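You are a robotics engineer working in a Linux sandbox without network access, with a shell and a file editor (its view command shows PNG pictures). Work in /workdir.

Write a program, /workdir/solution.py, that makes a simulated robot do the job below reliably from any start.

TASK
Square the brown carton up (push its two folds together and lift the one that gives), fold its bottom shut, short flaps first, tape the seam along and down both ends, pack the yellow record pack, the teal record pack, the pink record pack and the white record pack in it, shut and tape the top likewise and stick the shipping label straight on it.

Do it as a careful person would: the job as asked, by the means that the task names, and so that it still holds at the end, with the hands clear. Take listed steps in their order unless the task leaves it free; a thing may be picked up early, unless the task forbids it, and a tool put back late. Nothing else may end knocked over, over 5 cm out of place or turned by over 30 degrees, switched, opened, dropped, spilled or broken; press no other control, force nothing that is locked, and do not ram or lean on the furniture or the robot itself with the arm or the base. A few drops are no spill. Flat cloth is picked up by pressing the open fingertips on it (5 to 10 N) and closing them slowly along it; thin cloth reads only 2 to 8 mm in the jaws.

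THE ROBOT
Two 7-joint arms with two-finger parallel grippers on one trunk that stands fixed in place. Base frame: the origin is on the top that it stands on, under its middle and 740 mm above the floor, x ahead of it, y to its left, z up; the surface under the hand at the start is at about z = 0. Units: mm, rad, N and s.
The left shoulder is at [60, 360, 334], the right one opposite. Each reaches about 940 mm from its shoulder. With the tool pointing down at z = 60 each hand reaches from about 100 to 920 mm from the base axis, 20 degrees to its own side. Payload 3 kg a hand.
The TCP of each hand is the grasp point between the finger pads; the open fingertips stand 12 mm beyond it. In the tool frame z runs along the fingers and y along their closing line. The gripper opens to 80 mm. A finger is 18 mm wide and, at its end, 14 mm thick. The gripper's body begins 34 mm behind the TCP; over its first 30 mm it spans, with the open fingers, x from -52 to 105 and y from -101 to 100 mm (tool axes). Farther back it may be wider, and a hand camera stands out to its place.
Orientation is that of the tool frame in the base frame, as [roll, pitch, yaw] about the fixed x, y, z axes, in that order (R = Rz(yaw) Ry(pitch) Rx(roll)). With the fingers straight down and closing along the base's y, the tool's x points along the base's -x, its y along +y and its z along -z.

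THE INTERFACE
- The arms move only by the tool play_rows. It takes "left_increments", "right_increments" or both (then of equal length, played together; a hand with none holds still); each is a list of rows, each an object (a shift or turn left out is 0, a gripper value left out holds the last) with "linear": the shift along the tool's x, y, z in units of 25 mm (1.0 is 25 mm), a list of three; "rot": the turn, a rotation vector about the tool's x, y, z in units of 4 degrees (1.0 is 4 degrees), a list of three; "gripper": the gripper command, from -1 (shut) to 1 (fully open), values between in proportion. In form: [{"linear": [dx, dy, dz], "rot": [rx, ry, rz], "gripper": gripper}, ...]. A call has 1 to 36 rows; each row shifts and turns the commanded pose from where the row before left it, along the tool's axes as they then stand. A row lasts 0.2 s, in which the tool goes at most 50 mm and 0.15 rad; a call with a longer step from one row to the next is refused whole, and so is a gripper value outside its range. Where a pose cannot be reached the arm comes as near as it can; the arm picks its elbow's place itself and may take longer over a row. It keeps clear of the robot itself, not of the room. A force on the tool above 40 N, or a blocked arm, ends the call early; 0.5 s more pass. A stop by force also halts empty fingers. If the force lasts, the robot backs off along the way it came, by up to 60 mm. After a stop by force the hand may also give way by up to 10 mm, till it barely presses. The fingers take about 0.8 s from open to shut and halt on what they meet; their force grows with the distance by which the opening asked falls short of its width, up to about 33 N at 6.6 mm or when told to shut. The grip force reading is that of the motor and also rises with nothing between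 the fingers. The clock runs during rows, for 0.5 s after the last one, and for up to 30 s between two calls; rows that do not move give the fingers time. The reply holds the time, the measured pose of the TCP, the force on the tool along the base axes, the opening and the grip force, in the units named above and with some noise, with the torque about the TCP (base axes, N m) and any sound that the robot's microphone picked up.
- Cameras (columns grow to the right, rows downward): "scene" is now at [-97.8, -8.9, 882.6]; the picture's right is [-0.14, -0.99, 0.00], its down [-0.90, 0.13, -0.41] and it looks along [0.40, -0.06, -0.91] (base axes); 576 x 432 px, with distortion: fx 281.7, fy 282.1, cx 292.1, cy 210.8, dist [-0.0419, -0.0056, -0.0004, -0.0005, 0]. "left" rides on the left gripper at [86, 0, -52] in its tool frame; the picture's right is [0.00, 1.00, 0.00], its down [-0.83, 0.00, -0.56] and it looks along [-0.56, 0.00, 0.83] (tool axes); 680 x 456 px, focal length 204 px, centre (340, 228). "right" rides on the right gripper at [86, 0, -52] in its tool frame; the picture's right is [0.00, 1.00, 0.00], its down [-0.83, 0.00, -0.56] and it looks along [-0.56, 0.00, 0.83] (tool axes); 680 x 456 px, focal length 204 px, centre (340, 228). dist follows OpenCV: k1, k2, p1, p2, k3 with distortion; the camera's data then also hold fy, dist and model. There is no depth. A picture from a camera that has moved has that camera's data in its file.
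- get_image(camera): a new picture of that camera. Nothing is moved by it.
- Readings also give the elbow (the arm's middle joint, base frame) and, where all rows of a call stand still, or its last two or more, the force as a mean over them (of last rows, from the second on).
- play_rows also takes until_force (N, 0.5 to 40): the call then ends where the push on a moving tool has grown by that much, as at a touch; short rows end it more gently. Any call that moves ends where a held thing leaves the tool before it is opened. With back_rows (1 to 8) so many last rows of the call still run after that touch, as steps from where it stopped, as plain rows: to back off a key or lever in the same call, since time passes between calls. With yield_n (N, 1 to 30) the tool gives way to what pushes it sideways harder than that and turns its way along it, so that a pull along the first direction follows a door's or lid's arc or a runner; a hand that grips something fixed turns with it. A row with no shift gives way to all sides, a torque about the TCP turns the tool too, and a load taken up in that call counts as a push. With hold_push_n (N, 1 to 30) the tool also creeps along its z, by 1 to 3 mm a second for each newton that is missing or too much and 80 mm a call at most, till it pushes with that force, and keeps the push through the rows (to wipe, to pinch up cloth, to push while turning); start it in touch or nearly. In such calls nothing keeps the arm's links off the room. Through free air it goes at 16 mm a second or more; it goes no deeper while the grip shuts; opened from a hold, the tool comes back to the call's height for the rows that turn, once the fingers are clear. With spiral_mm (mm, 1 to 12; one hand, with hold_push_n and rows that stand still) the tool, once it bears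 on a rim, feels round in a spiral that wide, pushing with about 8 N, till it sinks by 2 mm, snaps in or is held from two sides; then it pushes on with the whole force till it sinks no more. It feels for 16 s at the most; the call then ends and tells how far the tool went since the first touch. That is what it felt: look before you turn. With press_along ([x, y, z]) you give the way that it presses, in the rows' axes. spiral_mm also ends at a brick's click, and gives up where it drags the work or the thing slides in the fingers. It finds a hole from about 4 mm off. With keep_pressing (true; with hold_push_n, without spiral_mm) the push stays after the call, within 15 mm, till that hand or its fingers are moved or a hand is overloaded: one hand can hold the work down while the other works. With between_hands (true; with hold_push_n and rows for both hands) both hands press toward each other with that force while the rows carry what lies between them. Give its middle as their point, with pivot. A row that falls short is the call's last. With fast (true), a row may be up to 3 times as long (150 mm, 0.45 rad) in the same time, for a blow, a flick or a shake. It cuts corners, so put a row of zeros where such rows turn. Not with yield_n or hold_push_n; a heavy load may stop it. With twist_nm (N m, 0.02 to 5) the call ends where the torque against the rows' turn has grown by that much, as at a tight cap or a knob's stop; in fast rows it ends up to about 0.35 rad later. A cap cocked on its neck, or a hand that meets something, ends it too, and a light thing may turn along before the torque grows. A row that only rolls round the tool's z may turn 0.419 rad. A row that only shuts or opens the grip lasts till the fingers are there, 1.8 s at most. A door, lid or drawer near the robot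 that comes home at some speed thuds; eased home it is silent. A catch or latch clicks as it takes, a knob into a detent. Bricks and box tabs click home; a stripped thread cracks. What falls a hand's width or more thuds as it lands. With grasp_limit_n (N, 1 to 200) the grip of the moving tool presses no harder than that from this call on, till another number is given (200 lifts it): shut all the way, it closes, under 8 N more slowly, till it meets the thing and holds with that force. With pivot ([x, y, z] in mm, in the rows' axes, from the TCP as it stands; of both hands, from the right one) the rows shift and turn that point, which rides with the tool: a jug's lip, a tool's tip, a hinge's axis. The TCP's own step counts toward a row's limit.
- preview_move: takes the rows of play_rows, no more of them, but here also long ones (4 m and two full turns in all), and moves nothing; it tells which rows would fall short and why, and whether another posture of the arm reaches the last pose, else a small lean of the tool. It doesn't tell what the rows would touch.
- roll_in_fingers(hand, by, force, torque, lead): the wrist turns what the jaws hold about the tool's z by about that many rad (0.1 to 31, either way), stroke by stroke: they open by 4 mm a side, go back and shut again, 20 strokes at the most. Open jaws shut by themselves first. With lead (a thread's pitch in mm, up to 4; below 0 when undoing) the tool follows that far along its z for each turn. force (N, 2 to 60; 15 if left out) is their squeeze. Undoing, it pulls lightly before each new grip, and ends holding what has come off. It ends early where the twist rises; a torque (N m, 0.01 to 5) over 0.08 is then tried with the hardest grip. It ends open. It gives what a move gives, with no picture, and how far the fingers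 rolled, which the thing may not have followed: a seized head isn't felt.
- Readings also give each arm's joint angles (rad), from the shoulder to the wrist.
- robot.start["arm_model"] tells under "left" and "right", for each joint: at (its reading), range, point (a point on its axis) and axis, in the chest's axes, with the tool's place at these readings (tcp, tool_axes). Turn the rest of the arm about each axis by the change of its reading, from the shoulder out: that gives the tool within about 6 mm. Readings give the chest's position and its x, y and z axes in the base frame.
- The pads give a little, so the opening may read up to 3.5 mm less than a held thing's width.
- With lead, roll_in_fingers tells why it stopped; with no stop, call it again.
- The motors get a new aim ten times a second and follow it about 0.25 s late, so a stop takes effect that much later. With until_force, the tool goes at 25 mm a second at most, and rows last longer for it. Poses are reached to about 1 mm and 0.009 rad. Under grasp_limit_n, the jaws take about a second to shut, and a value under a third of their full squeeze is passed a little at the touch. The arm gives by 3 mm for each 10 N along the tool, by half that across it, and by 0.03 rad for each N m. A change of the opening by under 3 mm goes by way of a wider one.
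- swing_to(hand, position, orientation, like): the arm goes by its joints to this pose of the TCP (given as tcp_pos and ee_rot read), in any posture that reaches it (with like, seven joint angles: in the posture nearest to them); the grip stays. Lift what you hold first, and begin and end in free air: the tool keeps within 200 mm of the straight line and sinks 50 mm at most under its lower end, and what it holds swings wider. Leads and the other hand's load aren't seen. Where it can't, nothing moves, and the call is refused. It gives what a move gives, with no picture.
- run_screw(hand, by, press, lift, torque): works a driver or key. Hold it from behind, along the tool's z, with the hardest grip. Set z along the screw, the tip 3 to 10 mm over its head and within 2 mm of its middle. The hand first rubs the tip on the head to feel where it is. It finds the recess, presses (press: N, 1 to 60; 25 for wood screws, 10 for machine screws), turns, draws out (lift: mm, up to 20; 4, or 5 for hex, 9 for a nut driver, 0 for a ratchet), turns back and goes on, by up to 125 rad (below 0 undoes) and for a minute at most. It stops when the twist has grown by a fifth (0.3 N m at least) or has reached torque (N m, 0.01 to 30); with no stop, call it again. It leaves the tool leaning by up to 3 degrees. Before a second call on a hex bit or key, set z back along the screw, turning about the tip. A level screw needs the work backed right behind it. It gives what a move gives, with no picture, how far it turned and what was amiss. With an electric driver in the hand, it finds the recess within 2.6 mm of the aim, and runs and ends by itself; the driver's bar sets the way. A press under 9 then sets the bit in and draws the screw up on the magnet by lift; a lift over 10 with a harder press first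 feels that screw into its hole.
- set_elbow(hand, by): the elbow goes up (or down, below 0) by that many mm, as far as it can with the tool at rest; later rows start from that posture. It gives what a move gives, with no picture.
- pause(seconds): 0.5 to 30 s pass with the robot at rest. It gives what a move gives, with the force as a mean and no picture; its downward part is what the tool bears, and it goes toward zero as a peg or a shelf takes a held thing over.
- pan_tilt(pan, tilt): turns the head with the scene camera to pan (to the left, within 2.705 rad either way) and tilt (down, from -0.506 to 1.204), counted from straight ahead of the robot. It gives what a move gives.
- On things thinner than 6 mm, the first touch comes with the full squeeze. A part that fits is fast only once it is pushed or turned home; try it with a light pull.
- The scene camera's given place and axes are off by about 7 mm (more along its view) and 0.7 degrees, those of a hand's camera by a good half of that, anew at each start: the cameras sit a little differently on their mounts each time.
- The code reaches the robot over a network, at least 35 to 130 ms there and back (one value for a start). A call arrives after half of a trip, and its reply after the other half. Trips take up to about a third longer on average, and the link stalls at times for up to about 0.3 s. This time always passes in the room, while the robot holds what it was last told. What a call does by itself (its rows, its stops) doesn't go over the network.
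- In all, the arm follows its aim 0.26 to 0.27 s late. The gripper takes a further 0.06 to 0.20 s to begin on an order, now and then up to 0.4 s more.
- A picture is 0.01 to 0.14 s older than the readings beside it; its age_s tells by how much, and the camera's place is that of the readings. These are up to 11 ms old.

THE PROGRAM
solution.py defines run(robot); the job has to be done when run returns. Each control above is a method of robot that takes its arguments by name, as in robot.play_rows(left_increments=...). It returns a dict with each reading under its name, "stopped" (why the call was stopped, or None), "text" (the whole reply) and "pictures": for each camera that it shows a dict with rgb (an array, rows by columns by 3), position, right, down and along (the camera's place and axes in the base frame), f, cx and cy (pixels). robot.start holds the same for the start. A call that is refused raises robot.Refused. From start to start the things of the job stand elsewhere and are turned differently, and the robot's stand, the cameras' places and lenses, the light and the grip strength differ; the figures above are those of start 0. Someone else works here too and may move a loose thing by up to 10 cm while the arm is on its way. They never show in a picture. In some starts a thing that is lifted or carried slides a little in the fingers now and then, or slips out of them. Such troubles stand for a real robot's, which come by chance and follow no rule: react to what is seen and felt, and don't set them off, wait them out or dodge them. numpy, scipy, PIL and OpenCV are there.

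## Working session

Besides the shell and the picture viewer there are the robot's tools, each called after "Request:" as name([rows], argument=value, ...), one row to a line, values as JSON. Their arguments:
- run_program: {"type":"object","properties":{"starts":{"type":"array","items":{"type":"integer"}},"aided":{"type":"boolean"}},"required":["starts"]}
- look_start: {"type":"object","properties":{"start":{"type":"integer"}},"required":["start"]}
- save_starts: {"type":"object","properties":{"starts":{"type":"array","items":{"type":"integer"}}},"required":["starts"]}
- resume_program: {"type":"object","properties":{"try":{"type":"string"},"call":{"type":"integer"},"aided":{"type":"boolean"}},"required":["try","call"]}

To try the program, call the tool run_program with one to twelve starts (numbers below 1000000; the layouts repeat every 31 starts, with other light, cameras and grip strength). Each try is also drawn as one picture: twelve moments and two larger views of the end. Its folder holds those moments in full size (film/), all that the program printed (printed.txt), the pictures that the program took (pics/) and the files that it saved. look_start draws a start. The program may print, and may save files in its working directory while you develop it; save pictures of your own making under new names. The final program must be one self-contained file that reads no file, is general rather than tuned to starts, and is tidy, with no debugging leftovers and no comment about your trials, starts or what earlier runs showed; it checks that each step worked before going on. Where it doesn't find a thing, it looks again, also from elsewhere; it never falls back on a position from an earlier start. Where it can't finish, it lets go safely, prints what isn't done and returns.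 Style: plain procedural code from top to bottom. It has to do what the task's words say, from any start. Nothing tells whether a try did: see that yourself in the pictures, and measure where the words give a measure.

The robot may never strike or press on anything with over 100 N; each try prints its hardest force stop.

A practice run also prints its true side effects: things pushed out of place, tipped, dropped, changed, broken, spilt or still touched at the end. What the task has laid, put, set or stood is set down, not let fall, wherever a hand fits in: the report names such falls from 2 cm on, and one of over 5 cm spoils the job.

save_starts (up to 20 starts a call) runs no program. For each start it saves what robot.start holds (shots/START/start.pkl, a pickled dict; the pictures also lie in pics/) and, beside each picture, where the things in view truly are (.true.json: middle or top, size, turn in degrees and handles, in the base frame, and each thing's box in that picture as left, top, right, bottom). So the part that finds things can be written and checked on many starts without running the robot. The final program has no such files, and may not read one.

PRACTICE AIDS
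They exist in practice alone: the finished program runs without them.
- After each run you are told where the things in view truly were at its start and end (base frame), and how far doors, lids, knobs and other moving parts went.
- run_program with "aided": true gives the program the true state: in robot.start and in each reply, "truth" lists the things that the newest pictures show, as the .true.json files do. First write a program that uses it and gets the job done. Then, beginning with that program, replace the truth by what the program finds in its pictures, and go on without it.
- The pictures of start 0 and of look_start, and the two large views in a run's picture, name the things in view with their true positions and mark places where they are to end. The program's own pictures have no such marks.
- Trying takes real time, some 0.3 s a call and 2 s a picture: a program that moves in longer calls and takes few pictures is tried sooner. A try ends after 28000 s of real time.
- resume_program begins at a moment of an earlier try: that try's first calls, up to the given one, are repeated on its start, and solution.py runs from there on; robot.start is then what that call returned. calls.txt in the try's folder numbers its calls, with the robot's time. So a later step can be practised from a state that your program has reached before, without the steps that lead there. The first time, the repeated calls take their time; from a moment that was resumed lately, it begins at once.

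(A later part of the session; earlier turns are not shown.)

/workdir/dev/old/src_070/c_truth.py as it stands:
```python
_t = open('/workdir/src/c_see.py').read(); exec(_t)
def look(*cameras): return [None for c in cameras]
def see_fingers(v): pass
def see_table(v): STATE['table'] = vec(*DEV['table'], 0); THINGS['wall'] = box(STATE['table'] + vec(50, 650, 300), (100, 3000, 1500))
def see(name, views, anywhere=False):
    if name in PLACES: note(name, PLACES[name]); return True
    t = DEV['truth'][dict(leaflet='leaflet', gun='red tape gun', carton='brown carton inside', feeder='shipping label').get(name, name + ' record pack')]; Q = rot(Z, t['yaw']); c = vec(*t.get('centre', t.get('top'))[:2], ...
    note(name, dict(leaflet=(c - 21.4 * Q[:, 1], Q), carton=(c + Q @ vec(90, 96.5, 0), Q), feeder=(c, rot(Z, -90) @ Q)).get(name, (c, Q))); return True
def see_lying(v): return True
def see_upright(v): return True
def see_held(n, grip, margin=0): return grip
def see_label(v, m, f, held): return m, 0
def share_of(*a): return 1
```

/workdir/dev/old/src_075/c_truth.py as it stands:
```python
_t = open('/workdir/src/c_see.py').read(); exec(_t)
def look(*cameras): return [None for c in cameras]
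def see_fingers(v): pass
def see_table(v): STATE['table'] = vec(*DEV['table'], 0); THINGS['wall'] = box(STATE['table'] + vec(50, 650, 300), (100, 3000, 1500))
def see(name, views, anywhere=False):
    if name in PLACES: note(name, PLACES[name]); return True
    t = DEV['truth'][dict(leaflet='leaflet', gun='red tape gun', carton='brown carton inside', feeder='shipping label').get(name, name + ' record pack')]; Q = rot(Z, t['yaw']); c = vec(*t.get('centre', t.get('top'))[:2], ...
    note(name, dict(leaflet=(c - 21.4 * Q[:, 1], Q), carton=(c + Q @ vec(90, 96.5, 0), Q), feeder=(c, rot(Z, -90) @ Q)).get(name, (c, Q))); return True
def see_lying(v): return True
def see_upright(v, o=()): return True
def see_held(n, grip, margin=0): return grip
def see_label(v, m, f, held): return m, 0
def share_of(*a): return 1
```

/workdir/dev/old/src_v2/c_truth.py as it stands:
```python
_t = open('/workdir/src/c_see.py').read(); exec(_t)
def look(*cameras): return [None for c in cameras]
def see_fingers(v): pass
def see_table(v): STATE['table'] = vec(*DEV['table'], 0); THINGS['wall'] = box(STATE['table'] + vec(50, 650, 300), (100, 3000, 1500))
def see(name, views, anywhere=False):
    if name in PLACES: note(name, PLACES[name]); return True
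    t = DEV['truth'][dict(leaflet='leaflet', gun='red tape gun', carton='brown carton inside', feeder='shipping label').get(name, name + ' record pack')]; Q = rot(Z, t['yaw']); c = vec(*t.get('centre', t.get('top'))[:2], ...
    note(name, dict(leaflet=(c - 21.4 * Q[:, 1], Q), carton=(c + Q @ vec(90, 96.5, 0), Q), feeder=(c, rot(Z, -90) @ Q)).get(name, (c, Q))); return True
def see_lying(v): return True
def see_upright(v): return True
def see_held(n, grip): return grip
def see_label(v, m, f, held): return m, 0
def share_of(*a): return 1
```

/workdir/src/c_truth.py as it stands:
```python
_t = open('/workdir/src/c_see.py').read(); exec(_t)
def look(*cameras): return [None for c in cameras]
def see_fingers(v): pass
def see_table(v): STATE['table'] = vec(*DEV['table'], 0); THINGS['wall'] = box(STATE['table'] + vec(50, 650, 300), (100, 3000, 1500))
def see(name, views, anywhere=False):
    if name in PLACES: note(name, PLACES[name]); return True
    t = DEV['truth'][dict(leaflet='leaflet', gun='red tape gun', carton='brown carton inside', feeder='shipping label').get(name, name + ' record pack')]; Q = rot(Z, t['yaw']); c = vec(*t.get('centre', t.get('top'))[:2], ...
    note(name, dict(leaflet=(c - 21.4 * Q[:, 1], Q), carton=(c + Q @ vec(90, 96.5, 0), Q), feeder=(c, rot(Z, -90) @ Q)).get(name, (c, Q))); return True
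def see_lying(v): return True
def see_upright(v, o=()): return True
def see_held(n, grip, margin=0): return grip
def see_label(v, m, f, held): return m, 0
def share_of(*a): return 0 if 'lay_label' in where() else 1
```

```bash
cd /workdir; ls; ls dev; wc src/*.py; cat dev/mk.sh
```

```text
__pycache__
dev
pics
runs
shots
solution.py
src
start0
_e.py
all.sh
b.sh
blame.py
cg.py
ctx.sh
drop_exp.py
e1.py
ed.py
ev.py
fake.py
flip.py
fv.py
gp.py
gun.py
gv.py
hv.py
jumps.py
kin.py
last.sh
lib1.py
lib2.py
lim.py
mk.sh
mkres.py
model.py
mont.py
off.py
off2.py
old
opt1.py
opt2.py
opt3.py
opt4.py
opt5.py
opt6.py
opt7.py
r25.py
rec.py
res.sh
rp.py
s1.py
s2.py
s3.py
s4.py
s5.py
s6.py
s7.py
shares.py
show.py
sv.py
sw.py
swings.txt
t1.py
t2.py
t3.py
t4.py
t5.py
t6.py
tables.json
uv.py
vis.py
why.py
world.py
  289  1366 10349 src/a_base.py
  318  2194 15877 src/b_arm.py
  484  3277 24417 src/c_see.py
   13   126   964 src/c_truth.py
  991  6063 42952 src/d_job.py
   78   690  5363 src/z_dev.py
 2173 13716 99922 total
#!/bin/bash
# mk.sh truth|see|final [extra file]
cd /workdir/src
case $1 in truth) cat a_base.py b_arm.py c_truth.py d_job.py z_dev.py $2;; see) cat a_base.py b_arm.py c_see.py d_job.py z_dev.py $2;; final) cat a_base.py b_arm.py c_see.py d_job.py;; esac > ../solution.py
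python3 -m py_compile ../solution.py && wc -l ../solution.py
```

```bash
cd /workdir; sed -n 1,400p src/d_job.py
```

```text
# ---------------------------------------------------------------- looking round

def from_above(y, work):
    """A picture of the table from the right hand, held so far to the left of the robot."""
    hop(R, [viewing(vec(310, y, 600 if 'rim' in STATE and y > -300 else 415), vec(270, y, 0), -X)], work=work)
    return look(R)


def search(name):
    """Looks for a thing all over the table and beside it, from one place after another."""
    last = PLACES[name][0][1] if name in PLACES else 0
    work = carton(92, 350) + [box((400, -300, 100), (600, 1600, 200))]
    for y in sorted((-850, -640, -400, -170, 60, 220), key=lambda y: abs(y - last)):
        with suppress(Trouble):
            if name != 'gun':
                return see(name, from_above(y, work) + look(SCENE), anywhere=True)
            spot = red_spot(*from_above(y, work))
            y = np.clip(spot[1], -780, -30)
            return see_fallen_gun(from_above(y + 90, work) + from_above(y - 90, work) + look(SCENE), spot)
    raise Unseen('the %s is nowhere to be seen' % name)


def stayed(name, *cameras):
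    """Looks at a thing again, searches for it if it is gone, and tells whether it has stayed in place."""
    try:
        return see(name, look(*cameras))
    except Unseen:
        search(name)
        return False


def survey():
    """Finds everything on the table."""
    views = look(L, R, SCENE)
    if not MOUNTS['error'].any():
        see_fingers(views[0])
        see_fingers(views[1])
    see_table(views)
    limit = STATE['table'][0] - 190  # the hands draw back from the wall before they swing
    play({hand: [moved(pose, min(limit - pose[0][0], 0) * X)] for hand, pose in AIM.items()}, stride=25)
    unknown = [box((400, -200, 100), (600, 1400, 200)), box((600, -200, 135), (300, 1400, 270))]
    travel(L, ASIDE[L], unknown)
    views += from_above(-170, unknown) + from_above(-640, unknown) + look(SCENE)
    for name in SHAPES:
        try:
            see(name, views if name == 'leaflet' else views[3:], anywhere=True)
        except Unseen:
            search(name)
    see_table(views)
    STATE['gun place'] = PLACES['gun']


def corner():
    """The leaflet's near left corner."""
    middle, axes = PLACES['leaflet']
    return middle + axes @ vec(-210, -75, 0) + max(0, 190 * axes[1, 1]) * Y


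def carton(flaps, wide=190):
    """Boxes round the carton, once it is square.  Where it is upright, its flaps stand so high."""
    if 'rim' in STATE:
        rim, u = STATE['rim']
        return [box((*rim[:2], (rim[2] + flaps) / 2), (220, wide, rim[2] + flaps), frame(Z, u))]
    if 'lying' in STATE:
        return [box(STATE['lying'][0], (230, 394, 188), frame(Z, STATE['lying'][1]))]
    return []


# ---------------------------------------------------------------- making room
# A grip is the tool's pose in the frame of the thing that it holds.

PARK_GRIP = 80 * Z, frame(-Z, X)
PACK_BALLS = np.array([(x, 0, z, 24) for x in (-74, -25, 25, 74) for z in (10, 60, 110, 154)])


def grasp(name, thinnest, thickest):
    """Shuts the right hand, and tells whether the thing is between its fingers."""
    go(R, grip=0, retries=1)
    if thinnest < width(R) < thickest:
        (origin, axes), (p, tool_axes) = PLACES[name], measured(R)
        STATE['held'] = name, ((p - origin) @ axes, axes.T @ tool_axes)
        del THINGS[name]
    return 'held' in STATE


def let_go(place, opening):
    """Opens the right hand on the thing that it has set down at this place."""
    go(R, grip=opening, rest=2)
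    del LOAD[R]
    note(STATE.pop('held')[0], place)


def take_pack(name, plan, work=()):
    """Grips a pack and gives the rest of its way.  plan(centre, axes) is that way, from above the pack on."""
    def ways():
        centre, axes = PLACES[name]
        return [plan(centre, axes), plan(centre, rot(Z, 180) @ axes)]

    for _ in range(5):
        k = hop(R, *ways(), work=work)
        if not stayed(name, R):
            continue
        go(R, moved(ways()[k][1], 40 * Z), grip=48, rest=1)
        if see(name, look(R)):
            way = ways()[k]
            go(R, moved(way[1], 32 * Z), way[1], stride=16)
            if grasp(name, 24, 37):
                LOAD[R] = PACK_BALLS
                return way[2:]
            go(R, grip=48)
        shift(R, 70 * Z)
    raise Trouble('the %s pack cannot be gripped' % name)


def stand_pack(name, centre, grip):
    """Sets the pack, which hangs a little above that place, down on the table."""
    axes = frame(Z, AIM[R][1][:, 0])
    go(R, holding(centre + 12 * Z, axes, see_held(name, grip)), stride=10)
    if not feel({R: -30 * Z}, 4):
        raise Trouble('the %s pack does not meet the table' % name)
    let_go((centre, axes), 44)
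    shift(R, 70 * Z)
    see(name, look(R))


def free_spot(name):
    """A place on the right of the table where a pack can stand out of the way."""
    shaft = np.array([(u, 0, up) for u in range(-80, 81, 20) for up in range(30, 280, 30)])
    grid = np.array([(x, y, 0) for x in range(-130, -600, -4) for y in range(30, 400, 5)])
    spots = STATE['table'] + grid
    taken = dict(THINGS, handy=moved_box(BOUNDS['gun'], handy_place()),
                 hand=moved_box(box((-110, -17, 0), (240, 220, 30)), handy_place()))
    del taken[name]
    for yaw in (90, 0, 60, 120, 30, 150):
        axes = rot(Z, yaw)
        free = (grid[:, 1] >= 30 + 50 * sin(yaw)) & (length((spots - SHOULDER[R])[:, :2]) > 360)
        for thing, block in taken.items():
            gaps = gap(spots[free, None] + shaft @ axes.T, 16, block).min(1)
            free[free] = gaps > (27 if thing in (*PACKS, 'leaflet') else 15)
        if free.any():
            return spots[free][np.argmax(spots[free] @ vec(1, -1.5, 0))] + 92 * Z, yaw
    raise Trouble('there is no free place for the %s pack' % name)


def park(name):
    """Stands a pack aside, because the carton needs its place."""
    passing = vec(400, -120, 400), frame(-Z, rot(Z, -120) @ X)

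    def plan(centre, axes):
        axes = frame(Z, axes[:, 0] * np.sign(axes[:, 0] @ (SHOULDER[R] - centre)))
        return [holding(centre + by, axes, PARK_GRIP)
                for by in (110 * Z, 0, 20 * Z, vec(max(290 - centre[0], 0), 0, 220))] + [passing]

    def cost(way):
        return strain(R, trace(R, joints(R), [AIM[R]] + way))[0]

    spot, yaw = free_spot(name)
    go(R, *take_pack(name, plan))
    spin = (yaw - azimuth(passing[1][:, 0])) % 180
    halfway = vec(min(430, corner()[0]), -480, 425)
    ways = [[(p, rot(Z, share * angle) @ passing[1])
             for p, share in ((halfway, 0.5), (spot + 330 * Z, 1), (spot + 110 * Z, 1))]
            for angle in (spin - 180, spin)]
    if min(map(cost, ways)) > 0.2:
        command('set_elbow', hand=R, by=400)
    go(R, *min(ways, key=cost))
    stand_pack(name, spot, PARK_GRIP)


# ---------------------------------------------------------------- squaring the carton up

def left_fold():
    """The middle of the flat carton's left fold, and the direction from there to its right fold."""
    middle, axes = PLACES['carton']
    return middle - 195 * axes[:, 0], axes[:, 0]


def squaring_place():
    """Where the flat carton's left fold is to lie, left of the leaflet, and the direction to its right fold."""
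    return vec(min(385, STATE['table'][0] - 232), corner()[1] + 470, 0), -Y


def dragging(fold, u):
    """The way of the left hand that drags the flat carton round the leaflet to the squaring place."""
    goal, u2 = squaring_place()
    ahead = np.cross(Z, u2)
    spin = wrapped(azimuth(u2) - azimuth(u))
    middle, end = fold + 195 * u, goal + 195 * u2
    half = 197 * (cos(spin) + abs(sin(spin)))
    first, second = middle, end
    if (middle - end) @ u2 > 45:
        first, second = (p + ahead * min(0, (corner() - p) @ ahead - reach - 10)
                         for p, reach in ((middle - (half - 150) * u2, half), (end, 200)))
    way = []
    for p, angle in ((middle, 0), (first, 0), ((2 * first + second) / 3, spin / 2), ((first + 2 * second) / 3, spin),
                     (second, spin), (end, spin)):
        along = rot(Z, angle) @ u
        p = p - 110 * along + 80 * np.cross(Z, along)
        axes = rot(along, -np.clip((450 - p[0]) / 3.5, 0, 40)) @ frame(-Z, np.cross(along, Z))
        axes = rot(np.cross(along, Z), 2) @ axes
        way.append((p + 12 * Z - axes @ vec(-9, 0, 12), axes))
    return [moved(way[0], 80 * Z)] + way


def drag():
    """Drags the flat carton to where both hands can get at its folds."""
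    goal, u2 = squaring_place()
    for _ in range(5):
        stayed('carton', SCENE)
        fold, u = left_fold()
        if np.abs(fold + 195 * u - goal - 195 * u2).max() < 22 and u @ u2 > cos(8):
            return
        hop(L, dragging(fold, u))
        if not see('carton', look(L, SCENE)):
            continue
        way = dragging(*left_fold())
        go(L, moved(way[1], 8 * Z), grip=80)
        if not feel({L: -13 * Z}, 3):
            raise Trouble('the flat carton is not under the hand')
        for pose in way[1:]:
            slide(L, pose, 11, 25)
        shift(L, 100 * Z)
        note('carton', (goal + 195 * u2, frame(Z, u2)))
        travel(L, ASIDE[L])
    raise Trouble('the flat carton does not follow the hand')


def at_folds(crease, u, angle, push, rise=0, tilt=None):
    """Hand poses with a fingertip's edge in each fold of the carton, opened by angle about its lower crease."""
    tilt = np.interp(angle, (12, 40, 134), (0, 18, 62)) if tilt is None else tilt
    poses = {}
    for hand, side, wall, slope, spare in ((L, -u, 210, tilt, 8), (R, u, 180, angle - tilt, 12)):
        axes = leaning(side, min(angle - slope + spare * max(0, 1 - angle / 90), 45, 24 + 1.6 * slope), side)
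        tip = crease + wall * (cos(slope) * side + sin(slope) * Z) - push * side + rise * Z
        poses[hand] = tip - axes @ vec(-9, 0, 11.8), axes
    return poses


def square():
    """Pushes the folds together, lifts the right one, and bends the carton past square since it springs back."""
    def bending(squeeze):
        return ([(angle, np.interp(angle, (10, 35, 90, 134), (squeeze, 2.5, 1.5, -2)))
                 for angle in (2, 4, 7, 10, 13, 17, 22, 28, 35, 45, 55, 65, 78, 90, 102, 114, 125, 134)]
                + [(angle, 0, 0, tilt) for angle, tilt in ((118, 52), (104, 40), (94, 28), (90, 17), (86, 7))])

    def ways(stages):
        return both([{hand: moved(pose, bias[hand]) for hand, pose in at_folds(crease, u, *stage).items()}
                     for stage in stages])

    bias = {L: 0 * Z, R: 0 * Z}
    drag()
    steady = False
    for _ in range(4):
        fold, u = left_fold()
        crease = fold + 210 * u + 20 * np.cross(Z, u) + 4 * Z
        if steady:
            break
        near_flaps = box(fold + 170 * u + 150 * np.cross(u, Z) + 160 * Z, (340, 100, 340), rot(Z, azimuth(u)))
        hop_both(ways([(2, -12, 60), (2, -12)] + bending(7)), [near_flaps])
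        steady = see('carton', look(L, R, SCENE))
    play(ways([(2, -12, 12)]), {L: 0, R: 0})
    settle(L, R)
    play(ways([(2, -9)]), stride=4, rest=2)
    bias = {hand: (AIM[hand][0] - measured(hand)[0]) * Z for hand in (L, R)}
    if not feel({L: 20 * u, R: -20 * u}, 5):
        raise Trouble('the hands do not meet the folds')
    for hand, pose in at_folds(crease, u, 2, 0).items():
        bias[hand] += u * ((AIM[hand][0] - pose[0]) @ u)
    play(ways([(2, -2), (2, 7)]), stride=2, rest=2)
    stages = bending(7 + np.clip((25 - (force(R) - force(L)) @ u / 2) / 2.8, -2, 4))
    play(ways(stages[:7]), stride=4, turn=0.05)
    play(ways(stages[7:18]), stride=10, turn=0.05, rest=18)
    play(ways(stages[18:]), stride=10, turn=0.05)
    play({L: [moved(AIM[L], -12 * u - 8 * Z)], R: [moved(AIM[R], 15 * u + 5 * Z)]}, stride=3)
    play({L: [moved(AIM[L], -70 * u + 60 * Z)], R: [moved(AIM[R], 60 * u + 20 * Z)]}, {L: 80, R: 80})
    STATE['lying'] = fold + 114 * u + 94 * Z, u
    see_lying(look(L, R, SCENE))


# ---------------------------------------------------------------- carrying the carton between both hands

def at_walls(centre, u, roll, lean, half):
    """Hand poses with the open fingertips on the two end walls, the cameras rolled about u from straight up."""
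    facing = u if abs(roll) < 90 else -Y  # with one finger above the other, the hands need not face the walls squarely
    x = rot(facing, roll) @ Z
    return {hand: touching(centre + half * side * u, side * u, frame(-side * facing * cos(lean) - x * sin(lean), x))
            for hand, side in SIGN.items()}


def turning_place(height, reach):
    """Where the hands hold the carton at this height, beside the leaning leaflet, while it reaches so far ahead."""
    ahead = min(375, corner()[0] - 112 + 0.55 * height, STATE['table'][0] - 18 - reach)
    return vec(ahead, corner()[1] + 138, height)


def working_place():
    return vec(min(310, corner()[0] - 118), 50, 0), -Y


def carry(plan, see_it):
    """Takes the carton by its end walls and sets it down elsewhere.

    plan() gives the stages (centre, direction, roll, lean) of its way.
    """
    def ways(stages, half):
        return [at_walls(*stage, half) for stage in stages]

    for _ in range(3):
        stages = plan()
        hop_both(both(ways([(stages[0][0] + 25 * Z, *stages[0][1:])], 150) + ways(stages[:1], 128)
                      + ways(stages, 109) + ways(stages[-1:], 150)), carton(2))
        if see_it(look(L, R, SCENE)):
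            break
    stages = plan()
    play(both(ways(stages[:1], 128)), {L: 80, R: 80}, stride=20, rest=1)
    for half in (106, 104, 102):
        play(both(ways(stages[:1], half)), stride=3, rest=2)
        if (force(R) - force(L)) @ stages[0][1] / 2 > 5:
            break
    else:
        raise Trouble('the carton is not between the hands')
    play(both(ways(stages[1:-1], half)), stride=25, turn=0.08, rest=2, retries=1)
    if (force(R) - force(L)) @ stages[-1][1] / 2 < 2:
        raise Trouble('the carton has left the hands')
    play(both(ways(stages[-1:], half)), stride=3, rest=1, retries=1)
    play(both(ways(stages[-1:], 150)), stride=8)


def stand_up():
    """Stands the squared carton on its top flaps at the working place."""
    goal, end = working_place()
    end = rot(Z, 4) @ end

    def plan():
        centre, u = STATE['lying']
        stages = [(centre, u, 40, 0), (centre + 12 * Z, u, 40, 0)]
        for a in range(0, 91, 15):
            spot = turning_place(max(197 * sin(a) + 94 * cos(a) + 12, 125), 197 * cos(a) + 94 * sin(a))
            stages.append((spot, -Y, 40 - a, 0))
        stages += [(p, end, -50, 24) for p in (vec(goal[0], spot[1], 209), goal + 209 * Z, goal + 196 * Z)]
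        return stages

    carry(plan, see_lying)
    STATE.update(rim=(goal + 297 * Z, end), flaps=(0, 0, 0))


def turn_over():
    """Stands the carton on its taped bottom."""
    spot = turning_place(220, 200)
    goal, end = working_place()

    def plan():
        rim, u = STATE['rim']
        stages = [(rim - 123 * Z, u, 90, -15), (rim - 108 * Z, u, 90, -15), (vec(rim[0], spot[1], 220), -Y, 90, -15)]
        stages += [(spot, -Y, roll, 0) for roll in range(90, -91, -30)]
        stages += [(p, end, -90, 15) for p in (vec(goal[0], spot[1], 160), goal + 137 * Z, goal + 124 * Z)]
        return stages

    carry(plan, see_upright)
    STATE.update(rim=(goal + 208 * Z, end), flaps=(0, 0, 0))


# ---------------------------------------------------------------- folding flaps
# rim is the middle between the long flaps' hinges and u runs along them, to the right.
# A flap's angle is 0 where it stands upright and 90 where it is shut.
# STATE['flaps'] holds the angles of the short flaps, the near one and the far one.

def on_flap(hinge, out, angle, radius, off):
    """A point over a flap's outer face, and the face's normal."""
    normal = out * cos(angle) + Z * sin(angle)
    return hinge + radius * (Z * cos(angle) - out * sin(angle)) + (2 + off) * normal, normal


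def at_short_flaps(rim, u, angle, off=0, radius=59):
    far = np.cross(Z, u)
    return {hand: touching(*on_flap(rim + 107 * out - 12 * far - 4 * Z, out, angle, radius - angle / 12, off),
                           rot(Z, 33 * SIGN[hand]) @ leaning(out, 43, -far)) for hand, out in ((L, -u), (R, u))}


def on_short_flaps(rim, u, up):
    far = np.cross(Z, u)
    return touching(rim - 68 * far + (up - 2) * Z, Z, leaning(far, 17, -far), 80)


def from_the_right(u, ahead, lean, roll):
    return rot(Z, ahead) @ leaning(u, lean, u) @ rot(Z, roll)


def at_far_flap(rim, u, angle, off=0, up=0):
    far, splayed = np.cross(Z, u), max(-angle / 70, 0)
    spot = on_flap(rim + 91.5 * far + 81 * u + up * Z, far, angle, 77 - abs(angle) / 7 - 14 * splayed, off)
    return touching(*spot, from_the_right(u, 25 - 25 * splayed, 60 - 5 * splayed, -15 * splayed))


def behind_wall(rim, u, off=0, up=0):
    far = np.cross(Z, u)
    return touching(rim + (93.5 + off) * far + 82 * u + (up - 20) * Z, far, from_the_right(u, 22, 54, -6))


def at_near_flap(rim, u, angle, off=0, up=0):
```

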